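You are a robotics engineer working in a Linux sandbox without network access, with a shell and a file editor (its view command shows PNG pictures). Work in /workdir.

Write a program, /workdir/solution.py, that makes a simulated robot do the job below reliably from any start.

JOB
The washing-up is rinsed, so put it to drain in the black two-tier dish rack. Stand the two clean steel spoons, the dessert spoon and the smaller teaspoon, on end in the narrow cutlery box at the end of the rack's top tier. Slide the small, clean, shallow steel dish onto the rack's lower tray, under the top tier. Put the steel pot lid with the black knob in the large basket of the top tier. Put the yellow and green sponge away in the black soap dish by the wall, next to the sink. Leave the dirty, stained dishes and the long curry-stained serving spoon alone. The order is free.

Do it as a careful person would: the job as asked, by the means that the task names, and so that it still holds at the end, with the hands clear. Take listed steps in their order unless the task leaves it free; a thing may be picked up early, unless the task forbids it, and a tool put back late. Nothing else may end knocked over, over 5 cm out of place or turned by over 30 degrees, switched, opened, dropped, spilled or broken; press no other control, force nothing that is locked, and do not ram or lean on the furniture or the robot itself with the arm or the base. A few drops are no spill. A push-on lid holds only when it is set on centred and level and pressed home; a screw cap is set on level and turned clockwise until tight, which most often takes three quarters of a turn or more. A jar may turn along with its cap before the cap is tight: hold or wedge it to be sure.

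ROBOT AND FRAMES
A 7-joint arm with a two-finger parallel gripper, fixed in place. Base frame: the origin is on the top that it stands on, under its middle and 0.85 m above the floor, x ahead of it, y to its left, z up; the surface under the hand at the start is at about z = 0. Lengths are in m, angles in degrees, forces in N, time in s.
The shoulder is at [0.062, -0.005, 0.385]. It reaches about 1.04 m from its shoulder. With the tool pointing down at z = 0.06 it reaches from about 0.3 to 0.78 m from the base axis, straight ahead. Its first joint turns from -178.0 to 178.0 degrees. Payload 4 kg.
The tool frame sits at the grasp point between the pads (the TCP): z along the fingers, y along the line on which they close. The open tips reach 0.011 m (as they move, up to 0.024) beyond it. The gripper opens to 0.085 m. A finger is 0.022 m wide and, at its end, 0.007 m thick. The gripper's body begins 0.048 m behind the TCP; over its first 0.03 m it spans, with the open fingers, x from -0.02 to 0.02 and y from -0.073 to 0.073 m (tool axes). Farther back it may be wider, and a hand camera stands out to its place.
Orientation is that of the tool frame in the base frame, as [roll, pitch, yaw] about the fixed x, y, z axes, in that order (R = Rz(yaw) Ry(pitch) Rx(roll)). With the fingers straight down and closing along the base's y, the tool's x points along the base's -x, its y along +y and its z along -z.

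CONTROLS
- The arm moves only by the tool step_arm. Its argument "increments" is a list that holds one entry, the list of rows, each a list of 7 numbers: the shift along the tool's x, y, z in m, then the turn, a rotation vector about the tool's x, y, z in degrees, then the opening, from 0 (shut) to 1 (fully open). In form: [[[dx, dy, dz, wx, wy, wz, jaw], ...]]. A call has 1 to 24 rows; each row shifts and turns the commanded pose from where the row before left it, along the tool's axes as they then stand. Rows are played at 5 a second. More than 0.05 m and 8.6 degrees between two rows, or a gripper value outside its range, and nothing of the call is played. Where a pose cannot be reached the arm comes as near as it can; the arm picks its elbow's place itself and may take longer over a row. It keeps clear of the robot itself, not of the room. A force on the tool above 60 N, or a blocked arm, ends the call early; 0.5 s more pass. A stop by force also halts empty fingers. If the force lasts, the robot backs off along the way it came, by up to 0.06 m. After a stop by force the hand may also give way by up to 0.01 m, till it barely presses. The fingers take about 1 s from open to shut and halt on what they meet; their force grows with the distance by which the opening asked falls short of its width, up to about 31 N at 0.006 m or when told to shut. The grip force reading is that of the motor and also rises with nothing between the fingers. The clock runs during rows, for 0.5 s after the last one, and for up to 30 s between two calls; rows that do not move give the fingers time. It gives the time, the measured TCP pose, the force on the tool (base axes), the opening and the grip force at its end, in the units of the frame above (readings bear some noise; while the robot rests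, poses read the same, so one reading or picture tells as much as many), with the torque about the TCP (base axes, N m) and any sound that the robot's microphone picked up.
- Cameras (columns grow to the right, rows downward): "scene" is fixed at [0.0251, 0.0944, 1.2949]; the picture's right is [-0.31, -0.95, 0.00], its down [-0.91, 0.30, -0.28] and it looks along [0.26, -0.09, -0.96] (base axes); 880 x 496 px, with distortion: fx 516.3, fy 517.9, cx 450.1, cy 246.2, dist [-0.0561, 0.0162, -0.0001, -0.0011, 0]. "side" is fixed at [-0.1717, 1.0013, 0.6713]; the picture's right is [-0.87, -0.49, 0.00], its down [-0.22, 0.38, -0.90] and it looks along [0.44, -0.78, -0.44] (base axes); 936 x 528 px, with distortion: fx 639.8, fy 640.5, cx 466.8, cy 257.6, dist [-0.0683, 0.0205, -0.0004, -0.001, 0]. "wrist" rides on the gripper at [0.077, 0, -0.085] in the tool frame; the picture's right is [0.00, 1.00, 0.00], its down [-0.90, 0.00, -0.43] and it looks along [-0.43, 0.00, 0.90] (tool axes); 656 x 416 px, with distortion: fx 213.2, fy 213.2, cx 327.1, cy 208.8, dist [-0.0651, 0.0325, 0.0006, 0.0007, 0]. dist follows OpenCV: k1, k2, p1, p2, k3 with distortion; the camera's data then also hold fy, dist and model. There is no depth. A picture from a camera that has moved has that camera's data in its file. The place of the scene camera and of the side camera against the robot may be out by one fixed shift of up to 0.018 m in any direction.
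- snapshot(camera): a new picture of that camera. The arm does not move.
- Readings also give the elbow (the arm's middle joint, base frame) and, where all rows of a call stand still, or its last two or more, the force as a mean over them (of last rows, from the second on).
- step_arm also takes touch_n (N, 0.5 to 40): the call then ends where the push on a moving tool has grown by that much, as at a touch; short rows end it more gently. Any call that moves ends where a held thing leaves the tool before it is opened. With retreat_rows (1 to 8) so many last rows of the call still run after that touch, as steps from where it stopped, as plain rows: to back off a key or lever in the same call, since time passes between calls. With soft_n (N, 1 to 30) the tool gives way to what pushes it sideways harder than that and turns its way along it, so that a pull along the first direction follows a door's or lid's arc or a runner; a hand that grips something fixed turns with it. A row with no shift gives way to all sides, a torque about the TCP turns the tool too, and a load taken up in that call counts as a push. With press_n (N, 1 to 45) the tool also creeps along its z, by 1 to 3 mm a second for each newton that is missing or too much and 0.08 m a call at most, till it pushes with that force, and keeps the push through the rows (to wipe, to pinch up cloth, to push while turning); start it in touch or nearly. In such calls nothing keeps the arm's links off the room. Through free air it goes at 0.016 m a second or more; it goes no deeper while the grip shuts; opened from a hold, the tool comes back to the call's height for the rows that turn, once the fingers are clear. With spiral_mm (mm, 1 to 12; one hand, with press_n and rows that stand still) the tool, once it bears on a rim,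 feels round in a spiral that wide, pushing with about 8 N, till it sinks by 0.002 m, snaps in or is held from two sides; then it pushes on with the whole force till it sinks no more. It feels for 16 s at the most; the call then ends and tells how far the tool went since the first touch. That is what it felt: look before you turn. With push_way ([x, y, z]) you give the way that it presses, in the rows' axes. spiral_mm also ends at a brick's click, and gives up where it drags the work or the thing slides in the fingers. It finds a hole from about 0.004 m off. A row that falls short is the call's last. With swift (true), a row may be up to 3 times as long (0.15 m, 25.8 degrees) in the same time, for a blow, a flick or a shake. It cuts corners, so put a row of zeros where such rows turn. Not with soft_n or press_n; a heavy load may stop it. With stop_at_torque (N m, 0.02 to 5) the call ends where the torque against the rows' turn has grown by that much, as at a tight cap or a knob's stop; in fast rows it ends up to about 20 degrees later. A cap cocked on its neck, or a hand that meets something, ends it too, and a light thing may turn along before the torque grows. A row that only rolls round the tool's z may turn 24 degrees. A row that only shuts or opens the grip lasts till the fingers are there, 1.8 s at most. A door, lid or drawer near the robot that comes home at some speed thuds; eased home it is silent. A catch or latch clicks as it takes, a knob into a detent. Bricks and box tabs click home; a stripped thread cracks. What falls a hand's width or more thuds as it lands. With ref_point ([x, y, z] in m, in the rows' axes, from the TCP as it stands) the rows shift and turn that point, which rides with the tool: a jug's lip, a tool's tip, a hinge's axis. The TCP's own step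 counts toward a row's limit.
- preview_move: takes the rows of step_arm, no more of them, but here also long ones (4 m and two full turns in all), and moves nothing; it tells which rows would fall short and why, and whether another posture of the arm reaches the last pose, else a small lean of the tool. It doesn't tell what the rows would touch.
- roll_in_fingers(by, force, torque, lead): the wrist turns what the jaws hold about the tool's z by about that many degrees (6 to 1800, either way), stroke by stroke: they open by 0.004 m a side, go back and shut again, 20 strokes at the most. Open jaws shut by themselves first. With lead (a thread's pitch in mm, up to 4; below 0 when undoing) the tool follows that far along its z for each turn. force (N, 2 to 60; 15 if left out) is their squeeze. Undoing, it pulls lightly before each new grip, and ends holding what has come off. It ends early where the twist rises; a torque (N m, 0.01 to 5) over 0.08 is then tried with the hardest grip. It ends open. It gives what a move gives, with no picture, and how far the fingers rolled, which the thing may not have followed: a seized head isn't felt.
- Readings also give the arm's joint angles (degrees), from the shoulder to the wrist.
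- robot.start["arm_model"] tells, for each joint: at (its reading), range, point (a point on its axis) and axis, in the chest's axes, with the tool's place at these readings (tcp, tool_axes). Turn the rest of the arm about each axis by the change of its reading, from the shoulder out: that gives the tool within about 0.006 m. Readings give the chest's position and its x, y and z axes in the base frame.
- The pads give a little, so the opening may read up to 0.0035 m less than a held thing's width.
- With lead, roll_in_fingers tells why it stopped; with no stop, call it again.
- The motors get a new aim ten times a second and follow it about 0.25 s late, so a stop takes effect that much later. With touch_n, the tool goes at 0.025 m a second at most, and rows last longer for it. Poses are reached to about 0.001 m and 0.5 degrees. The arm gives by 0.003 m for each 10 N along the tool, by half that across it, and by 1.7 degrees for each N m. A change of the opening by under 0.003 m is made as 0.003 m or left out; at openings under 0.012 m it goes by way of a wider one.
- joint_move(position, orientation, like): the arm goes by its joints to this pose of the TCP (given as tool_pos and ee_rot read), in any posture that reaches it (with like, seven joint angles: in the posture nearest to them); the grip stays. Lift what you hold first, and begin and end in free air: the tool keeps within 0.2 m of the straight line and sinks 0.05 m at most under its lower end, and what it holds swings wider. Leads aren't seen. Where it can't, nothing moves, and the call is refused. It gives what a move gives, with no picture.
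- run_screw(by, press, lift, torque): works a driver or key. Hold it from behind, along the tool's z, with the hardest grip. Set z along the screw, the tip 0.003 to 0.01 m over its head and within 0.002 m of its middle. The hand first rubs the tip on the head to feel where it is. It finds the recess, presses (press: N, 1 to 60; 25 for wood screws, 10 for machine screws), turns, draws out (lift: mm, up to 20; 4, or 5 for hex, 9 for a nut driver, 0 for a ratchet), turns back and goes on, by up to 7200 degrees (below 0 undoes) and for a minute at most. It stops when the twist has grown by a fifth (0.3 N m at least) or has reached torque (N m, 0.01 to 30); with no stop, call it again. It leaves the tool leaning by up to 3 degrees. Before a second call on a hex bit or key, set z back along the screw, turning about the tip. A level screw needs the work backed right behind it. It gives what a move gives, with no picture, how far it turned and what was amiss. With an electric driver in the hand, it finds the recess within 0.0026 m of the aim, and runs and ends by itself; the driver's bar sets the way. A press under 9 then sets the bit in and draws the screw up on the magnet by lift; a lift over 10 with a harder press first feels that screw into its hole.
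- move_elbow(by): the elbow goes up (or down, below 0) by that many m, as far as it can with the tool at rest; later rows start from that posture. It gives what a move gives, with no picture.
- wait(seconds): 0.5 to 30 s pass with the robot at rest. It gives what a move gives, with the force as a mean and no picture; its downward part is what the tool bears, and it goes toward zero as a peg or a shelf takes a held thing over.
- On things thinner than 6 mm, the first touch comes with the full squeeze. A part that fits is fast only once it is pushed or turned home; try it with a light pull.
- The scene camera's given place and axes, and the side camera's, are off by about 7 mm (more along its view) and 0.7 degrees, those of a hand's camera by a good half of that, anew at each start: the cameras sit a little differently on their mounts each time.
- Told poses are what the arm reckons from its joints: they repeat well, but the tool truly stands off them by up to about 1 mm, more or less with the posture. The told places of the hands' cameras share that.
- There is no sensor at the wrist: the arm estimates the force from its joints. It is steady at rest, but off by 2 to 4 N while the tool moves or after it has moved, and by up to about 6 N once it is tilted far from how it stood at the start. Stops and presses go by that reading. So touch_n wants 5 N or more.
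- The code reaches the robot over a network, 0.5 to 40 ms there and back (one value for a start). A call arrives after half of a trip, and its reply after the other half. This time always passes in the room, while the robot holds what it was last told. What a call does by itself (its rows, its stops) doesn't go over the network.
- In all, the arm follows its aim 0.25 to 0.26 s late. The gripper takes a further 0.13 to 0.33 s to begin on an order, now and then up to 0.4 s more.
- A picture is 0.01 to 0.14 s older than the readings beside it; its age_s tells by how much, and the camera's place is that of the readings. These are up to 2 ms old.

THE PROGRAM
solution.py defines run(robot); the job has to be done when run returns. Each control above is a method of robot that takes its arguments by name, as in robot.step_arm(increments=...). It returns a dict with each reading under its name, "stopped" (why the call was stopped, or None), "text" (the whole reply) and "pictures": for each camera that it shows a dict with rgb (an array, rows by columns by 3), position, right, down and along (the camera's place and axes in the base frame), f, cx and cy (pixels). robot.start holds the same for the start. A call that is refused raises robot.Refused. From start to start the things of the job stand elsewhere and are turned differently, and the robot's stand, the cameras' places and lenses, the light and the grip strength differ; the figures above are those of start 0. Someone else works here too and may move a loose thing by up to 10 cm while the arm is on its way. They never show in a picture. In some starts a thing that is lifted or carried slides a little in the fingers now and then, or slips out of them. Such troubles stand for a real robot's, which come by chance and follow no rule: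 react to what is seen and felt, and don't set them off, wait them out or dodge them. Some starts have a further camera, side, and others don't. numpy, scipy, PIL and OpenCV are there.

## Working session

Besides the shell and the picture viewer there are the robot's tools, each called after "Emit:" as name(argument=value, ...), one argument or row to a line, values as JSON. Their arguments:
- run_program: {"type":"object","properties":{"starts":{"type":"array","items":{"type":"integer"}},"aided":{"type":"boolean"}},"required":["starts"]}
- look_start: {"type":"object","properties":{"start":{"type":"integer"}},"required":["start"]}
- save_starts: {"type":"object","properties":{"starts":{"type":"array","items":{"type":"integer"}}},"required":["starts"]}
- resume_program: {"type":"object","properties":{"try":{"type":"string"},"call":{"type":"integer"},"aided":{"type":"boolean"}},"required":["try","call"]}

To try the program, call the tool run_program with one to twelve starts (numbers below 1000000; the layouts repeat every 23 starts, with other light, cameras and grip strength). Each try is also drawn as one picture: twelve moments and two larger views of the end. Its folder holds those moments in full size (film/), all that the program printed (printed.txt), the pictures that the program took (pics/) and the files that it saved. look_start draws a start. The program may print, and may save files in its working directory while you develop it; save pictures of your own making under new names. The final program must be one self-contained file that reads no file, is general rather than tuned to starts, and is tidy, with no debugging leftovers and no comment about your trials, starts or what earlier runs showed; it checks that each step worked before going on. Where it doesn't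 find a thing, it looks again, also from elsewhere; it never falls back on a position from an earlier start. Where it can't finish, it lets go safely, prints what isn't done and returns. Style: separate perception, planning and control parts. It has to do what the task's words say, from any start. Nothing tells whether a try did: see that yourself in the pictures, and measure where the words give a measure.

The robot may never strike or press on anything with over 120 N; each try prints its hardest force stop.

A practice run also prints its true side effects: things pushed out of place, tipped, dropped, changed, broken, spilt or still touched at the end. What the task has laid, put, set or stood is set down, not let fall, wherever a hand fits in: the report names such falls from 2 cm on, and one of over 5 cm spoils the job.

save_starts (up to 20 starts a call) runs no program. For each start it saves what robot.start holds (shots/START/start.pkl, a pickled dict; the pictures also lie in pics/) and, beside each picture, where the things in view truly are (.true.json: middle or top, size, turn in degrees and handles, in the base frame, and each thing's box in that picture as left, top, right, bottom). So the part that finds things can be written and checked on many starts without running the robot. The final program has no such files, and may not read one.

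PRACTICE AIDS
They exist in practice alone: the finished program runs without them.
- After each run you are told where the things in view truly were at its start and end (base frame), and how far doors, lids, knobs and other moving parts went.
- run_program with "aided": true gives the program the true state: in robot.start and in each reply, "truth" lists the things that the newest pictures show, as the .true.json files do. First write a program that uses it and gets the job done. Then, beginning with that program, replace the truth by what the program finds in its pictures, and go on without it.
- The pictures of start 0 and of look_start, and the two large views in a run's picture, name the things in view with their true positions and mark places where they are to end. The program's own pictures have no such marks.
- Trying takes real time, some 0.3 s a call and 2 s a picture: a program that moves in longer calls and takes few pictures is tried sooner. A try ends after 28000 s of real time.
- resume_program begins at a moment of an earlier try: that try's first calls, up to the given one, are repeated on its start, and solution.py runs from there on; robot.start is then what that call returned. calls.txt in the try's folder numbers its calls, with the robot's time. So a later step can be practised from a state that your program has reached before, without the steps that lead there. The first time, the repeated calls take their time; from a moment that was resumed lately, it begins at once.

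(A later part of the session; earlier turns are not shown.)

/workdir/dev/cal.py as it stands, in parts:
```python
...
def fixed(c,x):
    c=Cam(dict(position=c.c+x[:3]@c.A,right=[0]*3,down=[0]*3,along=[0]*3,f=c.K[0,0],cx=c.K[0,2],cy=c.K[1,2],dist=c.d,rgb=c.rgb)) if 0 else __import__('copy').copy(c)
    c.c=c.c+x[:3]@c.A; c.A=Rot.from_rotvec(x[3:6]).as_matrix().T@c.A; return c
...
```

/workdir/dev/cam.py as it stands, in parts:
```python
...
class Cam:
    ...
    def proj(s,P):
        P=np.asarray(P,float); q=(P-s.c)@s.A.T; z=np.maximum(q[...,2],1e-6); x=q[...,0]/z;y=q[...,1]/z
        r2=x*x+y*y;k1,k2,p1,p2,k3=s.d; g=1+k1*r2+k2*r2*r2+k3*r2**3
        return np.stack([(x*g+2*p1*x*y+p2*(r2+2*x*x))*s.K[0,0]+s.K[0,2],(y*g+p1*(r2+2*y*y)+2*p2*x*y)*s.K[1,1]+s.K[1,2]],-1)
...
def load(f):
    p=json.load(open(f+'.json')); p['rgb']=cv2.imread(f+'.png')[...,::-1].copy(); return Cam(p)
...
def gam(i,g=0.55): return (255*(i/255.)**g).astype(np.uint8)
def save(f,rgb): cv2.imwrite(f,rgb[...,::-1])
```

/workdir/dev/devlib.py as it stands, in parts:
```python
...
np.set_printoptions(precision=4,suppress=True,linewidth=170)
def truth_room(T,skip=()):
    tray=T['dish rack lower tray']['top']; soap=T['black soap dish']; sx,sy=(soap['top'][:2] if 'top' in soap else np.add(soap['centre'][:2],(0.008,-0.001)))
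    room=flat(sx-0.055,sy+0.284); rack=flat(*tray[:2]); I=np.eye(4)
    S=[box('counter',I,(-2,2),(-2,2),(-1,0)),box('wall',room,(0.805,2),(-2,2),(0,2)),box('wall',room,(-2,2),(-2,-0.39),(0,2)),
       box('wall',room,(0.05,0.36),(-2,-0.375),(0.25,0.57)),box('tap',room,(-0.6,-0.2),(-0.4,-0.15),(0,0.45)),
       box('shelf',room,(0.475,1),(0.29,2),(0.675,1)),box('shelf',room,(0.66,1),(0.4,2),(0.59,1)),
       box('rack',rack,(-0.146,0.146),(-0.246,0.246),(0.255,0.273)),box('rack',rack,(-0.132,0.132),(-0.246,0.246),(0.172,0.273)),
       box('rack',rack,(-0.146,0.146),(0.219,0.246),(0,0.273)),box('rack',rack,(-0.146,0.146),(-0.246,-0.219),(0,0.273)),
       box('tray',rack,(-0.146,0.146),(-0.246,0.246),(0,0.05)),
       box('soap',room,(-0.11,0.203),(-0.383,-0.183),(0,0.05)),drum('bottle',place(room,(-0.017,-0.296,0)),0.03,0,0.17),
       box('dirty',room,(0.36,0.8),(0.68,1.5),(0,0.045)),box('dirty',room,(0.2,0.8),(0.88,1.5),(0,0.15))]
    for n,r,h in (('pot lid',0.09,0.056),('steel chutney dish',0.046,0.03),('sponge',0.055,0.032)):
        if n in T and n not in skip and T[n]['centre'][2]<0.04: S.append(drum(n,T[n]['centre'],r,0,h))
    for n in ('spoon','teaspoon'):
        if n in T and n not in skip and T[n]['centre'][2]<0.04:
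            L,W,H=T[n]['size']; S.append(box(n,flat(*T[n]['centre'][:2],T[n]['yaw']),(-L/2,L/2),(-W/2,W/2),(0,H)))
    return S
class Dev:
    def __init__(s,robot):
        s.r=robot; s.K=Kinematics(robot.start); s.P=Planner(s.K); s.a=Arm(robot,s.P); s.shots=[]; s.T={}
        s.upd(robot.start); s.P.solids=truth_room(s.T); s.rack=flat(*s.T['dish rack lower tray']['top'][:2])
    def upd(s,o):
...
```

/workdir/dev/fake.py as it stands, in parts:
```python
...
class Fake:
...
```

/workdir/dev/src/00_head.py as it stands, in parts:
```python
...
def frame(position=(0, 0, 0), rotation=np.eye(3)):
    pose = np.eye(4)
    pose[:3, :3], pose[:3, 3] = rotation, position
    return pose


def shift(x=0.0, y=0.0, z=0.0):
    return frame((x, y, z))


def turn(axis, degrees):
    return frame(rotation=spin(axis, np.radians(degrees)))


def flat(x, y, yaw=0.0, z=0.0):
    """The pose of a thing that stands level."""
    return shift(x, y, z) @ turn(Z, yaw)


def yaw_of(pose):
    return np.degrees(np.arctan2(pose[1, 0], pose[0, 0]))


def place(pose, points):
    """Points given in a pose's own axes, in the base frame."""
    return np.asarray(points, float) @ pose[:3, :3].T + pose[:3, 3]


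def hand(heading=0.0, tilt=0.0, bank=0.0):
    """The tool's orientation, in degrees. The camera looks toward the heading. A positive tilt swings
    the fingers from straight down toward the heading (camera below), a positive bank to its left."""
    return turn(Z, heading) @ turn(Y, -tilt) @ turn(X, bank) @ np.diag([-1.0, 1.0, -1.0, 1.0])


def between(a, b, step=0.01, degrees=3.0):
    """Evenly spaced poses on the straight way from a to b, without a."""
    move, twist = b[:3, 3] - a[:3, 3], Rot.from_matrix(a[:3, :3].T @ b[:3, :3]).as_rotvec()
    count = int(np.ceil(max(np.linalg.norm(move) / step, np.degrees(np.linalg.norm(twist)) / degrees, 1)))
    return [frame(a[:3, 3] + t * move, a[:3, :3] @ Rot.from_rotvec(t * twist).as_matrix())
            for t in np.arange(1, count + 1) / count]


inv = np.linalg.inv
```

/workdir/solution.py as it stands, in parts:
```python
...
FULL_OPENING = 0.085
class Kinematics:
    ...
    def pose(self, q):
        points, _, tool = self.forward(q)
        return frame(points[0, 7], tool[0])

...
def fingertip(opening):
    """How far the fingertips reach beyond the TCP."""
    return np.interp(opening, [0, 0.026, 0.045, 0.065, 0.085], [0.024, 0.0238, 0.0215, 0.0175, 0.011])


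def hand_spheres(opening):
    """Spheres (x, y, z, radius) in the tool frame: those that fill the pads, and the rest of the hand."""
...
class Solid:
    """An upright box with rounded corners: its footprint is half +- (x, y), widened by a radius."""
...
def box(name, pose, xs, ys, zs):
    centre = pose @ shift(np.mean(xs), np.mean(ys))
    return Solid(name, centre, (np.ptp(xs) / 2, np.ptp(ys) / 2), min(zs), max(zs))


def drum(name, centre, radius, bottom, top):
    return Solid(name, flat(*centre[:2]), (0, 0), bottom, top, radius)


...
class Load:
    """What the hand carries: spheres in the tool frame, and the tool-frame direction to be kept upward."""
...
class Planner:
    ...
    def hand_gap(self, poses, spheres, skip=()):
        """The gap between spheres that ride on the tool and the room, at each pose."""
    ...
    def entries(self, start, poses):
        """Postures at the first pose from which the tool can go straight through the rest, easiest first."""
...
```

View /workdir/dev/m1.png

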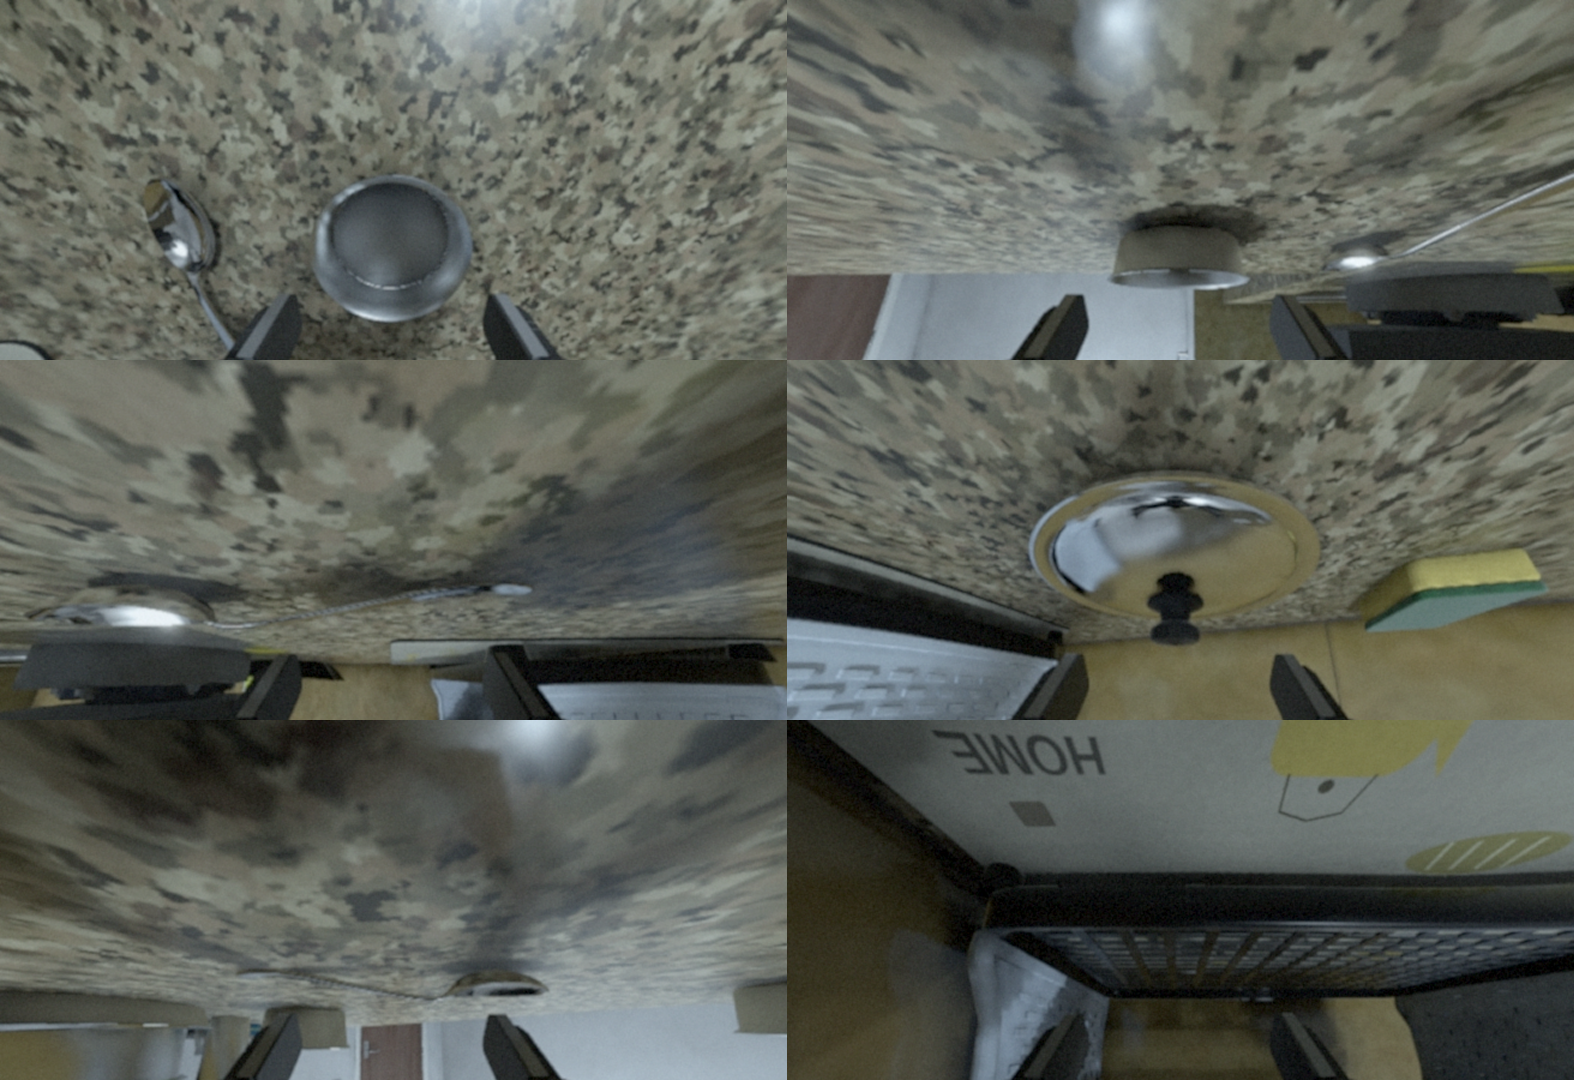

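```bash
cd /workdir; python3 - <<'E'
import sys; sys.path.insert(0,'dev')
from cam import *
from cal import fixed
S=pickle.load(open('runs/005_start0/shots.pkl','rb')); x=np.load('dev/he0.npy')
def prof(s,c,yaw,half,res=0.0002,top=0.036):
    cam=fixed(Cam(s['pic']),x); e=np.array([np.cos(np.radians(yaw)),np.sin(np.radians(yaw)),0])
    Zs,U=np.meshgrid(np.arange(top,-0.006,-res),np.arange(-half,half,res),indexing='ij')
    uv=cam.proj(np.array([*c,0])+U[...,None]*e+Zs[...,None]*[0,0,1]).astype(np.float32)
    o=gam(cv2.remap(cam.rgb,uv[...,0],uv[...,1],cv2.INTER_CUBIC),0.7)
    for z in np.arange(0,top,0.01):
        for u in np.arange(-half,half,0.01): cv2.circle(o,(int((u+half)/res),int((top-z)/res)),2 if abs(u)<1e-6 else 1,(255,0,0),-1)
    return o
a=prof(S[3],(0.293,0.274),179,0.1); b=prof(S[5],(0.446,0.535),-144,0.1); c=prof(S[2],(0.241,0.405),90,0.1,top=0.04); d=prof(S[4],(0.624,0.311),70,0.1,top=0.066)
save('dev/m1.png',np.vstack([a,b,c,d]))
E
```

```text
(no output)
```

View /workdir/dev/m1.png

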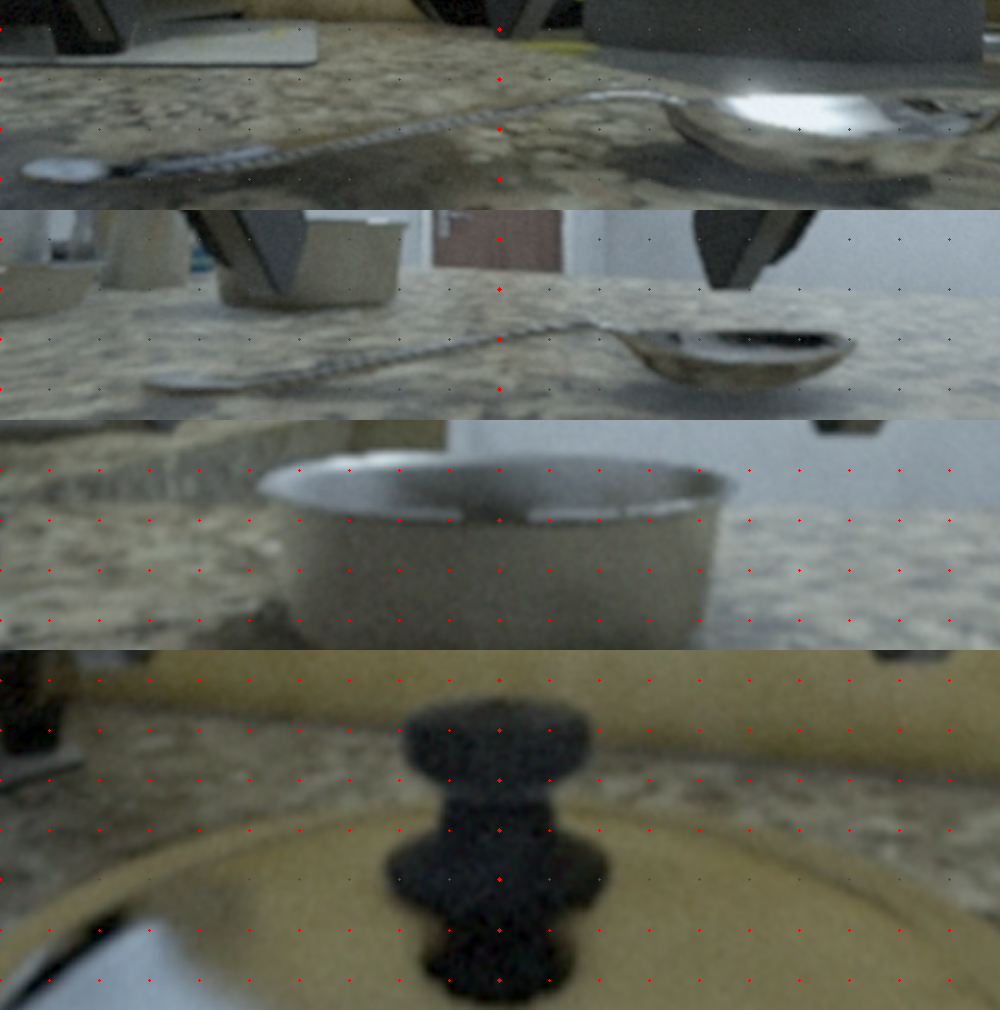

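```bash
cd /workdir
python3 - <<'E'
s=open('dev/src/00_head.py').read()
s=s.replace("turn(Z, heading) @ turn(Y, -tilt) @ turn(X, bank) @","turn(Z, heading) @ turn(X, bank) @ turn(Y, -tilt) @")
s=s.replace('''

inv = np.linalg.inv
''','''

def raised(pose, by):
    return shift(z=by) @ pose


inv = np.linalg.inv


# What the things look like ------------------------------------------------------------------------

LID, DISH, SPONGE, TEASPOON, SPOON = "pot lid", "steel dish", "sponge", "teaspoon", "dessert spoon"
LID_RADIUS, LID_HEIGHT, KNOB_RADIUS, KNOB_LEVEL = 0.105, 0.056, 0.018, 0.049
DISH_RADIUS, DISH_HEIGHT = 0.046, 0.03
SPONGE_SIZE = (0.09, 0.06, 0.032)
SPOON_LENGTH = {TEASPOON: 0.14, SPOON: 0.189}
# Stations along a spoon from the handle's end to the bowl's tip: place, half width and height, in lengths.
SPOON_SHAPE = np.array([[-0.5, 0.022, 0.008], [-0.42, 0.03, 0.008], [-0.3, 0.027, 0.016], [-0.13, 0.021, 0.048],
                        [0.0, 0.017, 0.069], [0.13, 0.016, 0.09], [0.18, 0.03, 0.08], [0.22, 0.078, 0.072],
                        [0.3, 0.103, 0.068], [0.38, 0.094, 0.068], [0.45, 0.062, 0.07], [0.5, 0.012, 0.073]])
# The rack, in its own frame: x from its open front to its back, y toward the cutlery box.
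RACK_HALF, RACK_TOP, TIER_FLOOR, TRAY_FLOOR, RIB_TOP = (0.146, 0.243), 0.273, 0.179, 0.033, 0.217
DIVIDER, BASKET_MIDDLE = 0.134, -0.048
''')
open('dev/src/00_head.py','w').write(s)
E
cat > dev/src/24_task.py <<'E'


# Planning: grasps and places ----------------------------------------------------------------------

def rack_solids(rack):
    length = (-0.246, 0.246)
    solids = [box("tier floor", rack, (-0.119, 0.119), length, (0.175, TIER_FLOOR)),
              box("tray floor", rack, (-0.14, 0.14), length, (0, TRAY_FLOOR)),
              box("ribs", rack, (-0.045, 0.045), (-0.22, 0.12), (TIER_FLOOR, RIB_TOP)),
              box("rack", rack, (-0.13, 0.13), (DIVIDER - 0.011, DIVIDER), (TIER_FLOOR, 0.271))]
    for s in (-1, 1):
        solids += [box("rack", rack, (s * 0.117, s * 0.122), length, (0.175, 0.215)),
                   box("rack", rack, (s * 0.122, s * 0.132), length, (0.21, RACK_TOP)),
                   box("rack", rack, (s * 0.13, s * 0.146), length, (0.252, RACK_TOP)),
                   box("rack", rack, (-0.146, 0.146), (s * 0.222, s * 0.246), (0, RACK_TOP)),
                   box("tray rim", rack, (s * 0.129, s * 0.146), length, (0, 0.047))]
    return solids


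def thing_solids(name, pose):
    """The room that a thing takes up where it lies."""
    z = pose[2, 3]
    if name == LID:
        return [drum(name, pose[:3, 3], LID_RADIUS, z, z + 0.012), drum(name, pose[:3, 3], 0.07, z, z + 0.022),
                drum(name, pose[:3, 3], 0.021, z, z + LID_HEIGHT)]
    if name == DISH:
        return [drum(name, pose[:3, 3], DISH_RADIUS, z, z + DISH_HEIGHT)]
    if name == SPONGE:
        return [Solid(name, pose, np.divide(SPONGE_SIZE[:2], 2), z, z + SPONGE_SIZE[2])]
    n = SPOON_LENGTH[name]
    return [box(name, pose, (-0.5 * n, 0.2 * n), (-0.03 * n, 0.03 * n), (z, z + 0.09 * n)),
            box(name, pose, (0.2 * n, 0.5 * n), (-0.1 * n, 0.1 * n), (z, z + 0.08 * n))]


def thing_spheres(name):
    """Spheres (x, y, z, radius) that outline a thing in its own frame."""
    def ring(radius, z, size, count):
        angles = np.arange(count) * 2 * np.pi / count
        return [((radius - size) * np.cos(a), (radius - size) * np.sin(a), z, size) for a in angles]

    if name == LID:
        return np.array(ring(LID_RADIUS, 0.007, 0.007, 30) + ring(0.06, 0.01, 0.01, 10))
    if name == DISH:
        return np.array(ring(DISH_RADIUS, 0.025, 0.005, 14) + ring(0.04, 0.005, 0.005, 14))
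    if name == SPONGE:
        return np.array([(x, y, z, 0.008) for x in np.linspace(-0.038, 0.038, 4)
                         for y in (-0.023, 0, 0.023) for z in (0.008, 0.024)])
    shape = SPOON_SHAPE * SPOON_LENGTH[name]
    edge = [(x, side * max(half - 0.003, 0), z, 0.003) for x, half, z in shape for side in (-1, 1)]
    return np.array(edge + [(0.33 * SPOON_LENGTH[name], 0, 0.008, 0.008)])


@dataclass
class Grasp:
    """The tool's pose in a thing's frame, the openings before and in the grip, and how awkward it is."""
    tool: np.ndarray
    opening: float
    closed: float
    cost: float = 0.0

    def load(self, name):
        spheres = thing_spheres(name)
        spheres[:, :3] = place(inv(self.tool), spheres[:, :3])
        return Load(spheres, self.tool[2, :3] if name in (LID, DISH) else None)


def pinch(spot, orientation, depth, lowest=None, opening=0.0):
    """The tool's pose with the point that lies `depth` along it at a spot. With `lowest`, the pose is
    lifted or lowered so that the lowest corner of the fingertips is at that height."""
    tool = shift(*spot) @ orientation @ shift(z=-depth)
    if lowest is not None:
        corners = [(x, y * (opening / 2 + 0.005), fingertip(opening)) for x in (-0.011, 0.011) for y in (-1, 1)]
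        tool = raised(tool, lowest - place(tool, corners)[:, 2].min())
    return tool


def grasps(name, only_to_move=False):
    """Ways to take a thing. More of them will do where it is only to be moved on the counter."""
    found = []
    if name == LID:
        for heading, tilt in itertools.product(range(0, 360, 30), (0, -15, -30, -45)):
            found.append(Grasp(pinch((0, 0, KNOB_LEVEL), hand(heading, tilt), 0.008), 0.07, 0, abs(tilt) / 15))
    elif name == DISH:
        for heading, side, tilt in itertools.product(range(0, 360, 20), (-1, 1), (0, -25) if only_to_move else (50,)):
            tool = pinch((0, side * 0.042, 0.027), hand(0, tilt, -side * 10), 0.009 if tilt > 0 else 0.006)
            found.append(Grasp(turn(Z, heading) @ raised(tool, 0.002 * (tilt > 0)), 0.026, 0, abs(tilt) / 25))
    elif name == SPONGE:
        for end, tilt, bank, skew in itertools.product((0, 180), (0, -15, 15, -30, 30, -45, -60),
                                                       (0, -12, 12), (0, -15, 15)):
            tool = pinch((0, 0, 0.016), hand(end + skew, tilt, bank), 0.006, 0.002, 0.06)
            cost = abs(tilt) / 30 + abs(bank) / 8 + abs(skew) / 10
            found.append(Grasp(tool, FULL_OPENING, 0.035, cost))
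    else:
        spot = (-0.14 * SPOON_LENGTH[name], 0, 0)
        ways = (itertools.product((0, 180), (0, -15, 15, -30, 30, -45), (0, -10, 10, -20, 20)) if only_to_move
                else itertools.product((180,), (-45, -38), (0, -8, 8)))
        for heading, tilt, bank in ways:
            cost = abs(bank) / 8 + (abs(tilt) / 30 if only_to_move else (tilt + 45) / 10)
            found.append(Grasp(pinch(spot, hand(heading, tilt, bank), 0.016, 0.001, 0.022), 0.022, 0, cost))
    return sorted(found, key=lambda grasp: grasp.cost)


@dataclass
class Berth:
    """The poses that a thing passes on its way to rest, and the solids that it may touch there."""
    way: list
    rests_on: tuple
    cost: float = 0.0


def spoon_tip(name):
    return SPOON_SHAPE[-1] * [1, 0, 1] * SPOON_LENGTH[name]


def berths(name, grasp, rack, soap, free_corners):
    """Ways to put a thing where the job wants it, when it is held in a certain grasp."""
    found = []
    held_yaw = yaw_of(grasp.tool @ hand())
    if name == LID:
        for heading in range(0, 360, 30):
            rest = rack @ flat(0, BASKET_MIDDLE, heading - held_yaw, RIB_TOP)
            found.append(Berth([raised(rest, 0.085), rest], ("ribs",)))
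    elif name == DISH:
        for depth, y, heading in itertools.product((-0.066, -0.072, -0.078), np.arange(-0.16, 0.17, 0.02), range(-45, 46, 15)):
            rest = rack @ flat(depth, y, heading - held_yaw, TRAY_FLOOR)
            back = -(rest @ grasp.tool)[:3, 2]
            out = -rack[:3, 0]
            way = [frame(0.05 * back + 0.03 * out + 0.01 * Z) @ rest, frame(0.028 * back) @ rest, frame(0.008 * back) @ rest, rest]
            found.append(Berth(way, ("tray floor", "tray rim"), -100 * depth + abs(heading) / 45))
    elif name == SPONGE:
        for end, skew in itertools.product((0, 180), (0, -15, 15, -30, 30, 90)):
            rest = soap @ flat(0.038, 0, end + skew, 0.016)
            found.append(Berth([raised(rest, 0.065), rest], ("soap dish",), abs(skew) / 30))
    else:
        for side, swing in itertools.product(free_corners, (0, -10, 10)):
            foot = rack @ shift(side * 0.098, DIVIDER + 0.028, TIER_FLOOR)
            away = 90 + side * 45 + swing
            rest = foot @ turn(Z, away) @ turn(Y, 90 - 11) @ shift(*-spoon_tip(name))
            found.append(Berth([raised(rest, 0.125), rest], ("tier floor",), abs(swing) / 10))
    return sorted(found, key=lambda berth: berth.cost)


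@dataclass
class Transfer:
    grasp: Grasp
    berth: Berth


def pick_poses(name, pose, grasp):
    """The tool above the thing, and in the grip."""
    grip = pose @ grasp.tool
    return [raised(grip, 0.07 if name == LID else 0.06), grip]


def berth_poses(berth, grasp):
    """The tool along the way to the thing's rest, and then drawn back from it."""
    poses = [pose @ grasp.tool for pose in berth.way]
    return poses + [poses[-1] @ shift(z=-0.035)]


class Strategy:
    """Chooses grasps and places that the arm can reach without touching anything else."""
    CLOSE_MARGIN = 0.004

    def __init__(self, planner):
        self.planner = planner

    def clear(self, poses, spheres, skip=(), margin=CLOSE_MARGIN):
        way = [poses[0]] + [p for a, b in zip(poses, poses[1:]) for p in between(a, b)]
        return (self.planner.hand_gap(way[-1:], spheres, skip).min() > margin
                and self.planner.hand_gap(way, spheres, skip).min() > margin)

    def pick_postures(self, name, pose, grasp, start):
        poses = pick_poses(name, pose, grasp)
        pads, body = hand_spheres(grasp.opening)
        if not (self.clear(poses, body, (name,)) and self.clear(poses, pads, (name, "counter"))):
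            return []
        return self.planner.entries(start, poses)[0]

    def berth_postures(self, name, berth, grasp, start):
        poses = berth_poses(berth, grasp)
        pads, body = hand_spheres(grasp.opening)
        if not (self.clear(poses[:-1], body, (name,)) and self.clear(poses[:-1], pads, (name, *berth.rests_on))
                and self.clear(poses[:-1], grasp.load(name).spheres, (name, *berth.rests_on), 0.001)):
            return []
        return self.planner.entries(start, poses)[0]
E
cat > dev/mk.sh <<'E'
#!/bin/bash
cd /workdir; cat dev/src/00_head.py dev/src/2*.py dev/src/30_arm.py dev/devlib.py "$@" > solution.py
E
python3 - <<'E'
s=open('dev/devlib.py').read()
a=s.index("       box('rack',rack,(-0.146,0.146),(-0.246,0.246),(0.255"); b=s.index("       box('soap'")
s=s[:a]+"       *rack_solids(rack),\n"+s[b:].replace("box('soap'","box('soap dish'")
a=s.index("    for n,r,h in"); b=s.index("    return S")
s=s[:a]+"    for n in NAMES:\n        if NAMES[n] in T and n not in skip and T[NAMES[n]]['centre'][2]<0.03: S+=thing_solids(n,truth_pose(T,n))\n"+s[b:]
s=s.replace("def truth_room","""NAMES={LID:'pot lid',DISH:'steel chutney dish',SPONGE:'sponge',TEASPOON:'teaspoon',SPOON:'spoon'}
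def truth_pose(T,n):
    t=T[NAMES[n]]; y=t.get('yaw')
    if y is None:
        k=np.array(t['corners']);e=max([k[1]-k[0],k[2]-k[1]],key=lambda v:np.hypot(*v[:2]));y=np.degrees(np.arctan2(e[1],e[0]))
    return flat(*t['centre'][:2],0 if n in(LID,DISH) else y)
def truth_room""")
s=s.replace("s.rack=flat(","s.soap=flat(*s.T['black soap dish']['top'][:2]); s.S=Strategy(s.P); s.rack=flat(")
open('dev/devlib.py','w').write(s)
E
dev/mk.sh; cat > dev/t.py <<'E'
import sys,time; sys.path.insert(0,'dev')
M={}; exec(open('solution.py').read(),M); globals().update(M)
from fake import Fake
def tb(g):
    R=(g.tool@hand())[:3,:3]; e=Rot.from_matrix(R).as_euler('ZXY',degrees=True); return tuple(int(round(v)) for v in (e[0],-e[2],e[1]))
for i in range(23):
    d=Dev(Fake(i,M)); gone=[]; out=[]; t=time.time()
    for n in (LID,DISH,SPONGE,TEASPOON,SPOON):
        d.P.solids=truth_room(d.T,gone); pose=truth_pose(d.T,n); res=None; npick=0; bad=set()
        for g in grasps(n):
            key=(tb(g)[1:] if n in(LID,DISH) else id(g))
            if key in bad: continue
            q=d.S.pick_postures(n,pose,g,d.a.joints)
            if not len(q): continue
            npick+=1
            for b in berths(n,g,d.rack,d.soap,(-1,1)):
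                q2=d.S.berth_postures(n,b,g,q[0])
                if len(q2): res=(g,b); break
            if res: break
            bad.add(key)
        if res:
            r=inv(d.rack)@b.way[-1]
            out.append(f'{tb(g)}'+(f'@{r[0,3]:.3f},{r[1,3]:.2f},{yaw_of(r@g.tool@hand()):.0f}' if n==DISH else ''))
        else: out.append(f'NONE({npick})')
        gone.append(n)
    print(i,*out,round(time.time()-t,1),sep=' | ')
E
python3 dev/t.py
```

```text
0 | (0, 0, 0) | (0, 50, 10)@-0.078,-0.12,-30 | (0, -30, 0) | NONE(0) | NONE(6) | 0.4
1 | (0, 0, 0) | (0, 50, 10)@-0.066,-0.14,-45 | (0, 0, 0) | NONE(6) | NONE(6) | 0.3
2 | (0, 0, 0) | (0, 50, 10)@-0.078,-0.12,-30 | NONE(2) | NONE(0) | NONE(6) | 0.5
3 | (0, 0, 0) | (0, 50, 10)@-0.066,-0.14,-45 | (0, 15, 0) | NONE(0) | NONE(0) | 0.2
4 | (0, 0, 0) | (0, 50, -10)@-0.066,-0.06,45 | (0, 30, 0) | NONE(6) | NONE(0) | 0.3
5 | (0, 0, 0) | (0, 50, 10)@-0.066,-0.14,-45 | (0, 0, 0) | NONE(6) | NONE(0) | 0.2
6 | (0, 0, 0) | (0, 50, -10)@-0.066,-0.06,45 | (15, -30, 0) | NONE(5) | NONE(0) | 0.3
7 | (0, 0, 0) | (0, 50, -10)@-0.066,-0.06,45 | (0, 15, 0) | NONE(0) | NONE(0) | 0.2
8 | (0, 0, 0) | (0, 50, 10)@-0.066,-0.14,-45 | (0, 0, 0) | NONE(6) | NONE(0) | 0.2
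9 | (0, 0, 0) | (0, 50, 10)@-0.066,-0.14,-45 | (0, 30, 0) | NONE(6) | NONE(6) | 0.3
10 | (0, 0, 0) | (80, 50, 10)@-0.066,-0.14,-45 | (0, 15, 0) | NONE(0) | NONE(6) | 0.3
11 | (0, 0, 0) | (0, 50, 10)@-0.066,-0.14,-45 | (0, 0, 0) | NONE(6) | NONE(6) | 0.3
12 | (0, 0, 0) | (0, 50, 10)@-0.066,-0.14,-45 | NONE(7) | NONE(0) | NONE(6) | 0.4
13 | (0, 0, 0) | (0, 50, 10)@-0.066,-0.14,-45 | NONE(12) | NONE(0) | NONE(0) | 0.4
14 | (0, 0, 0) | (0, 50, 10)@-0.066,-0.14,-45 | NONE(13) | NONE(0) | NONE(6) | 0.4
15 | (0, 0, 0) | (0, 50, 10)@-0.066,-0.14,-45 | (0, 0, 0) | NONE(0) | NONE(0) | 0.2
16 | (0, 0, 0) | (0, 50, -10)@-0.066,-0.06,45 | (0, 0, 0) | NONE(6) | NONE(6) | 0.4
17 | (0, 0, 0) | (0, 50, 10)@-0.066,-0.14,-45 | (0, 0, -12) | NONE(0) | NONE(6) | 0.3
18 | (0, 0, 0) | (0, 50, 10)@-0.078,-0.12,-30 | (15, -30, 0) | NONE(0) | NONE(0) | 0.4
19 | (0, 0, 0) | (0, 50, -10)@-0.066,-0.06,45 | (0, 15, 0) | NONE(6) | NONE(6) | 0.3
20 | (0, 0, 0) | (0, 50, -10)@-0.066,-0.06,45 | (0, 30, 0) | NONE(0) | NONE(3) | 0.2
21 | (0, 0, 0) | (0, 50, -10)@-0.066,-0.06,45 | (0, 0, -12) | NONE(6) | NONE(2) | 0.3
22 | (0, 0, 0) | (0, 50, 10)@-0.078,-0.12,-30 | (0, 0, -12) | NONE(0) | NONE(6) | 0.4
```

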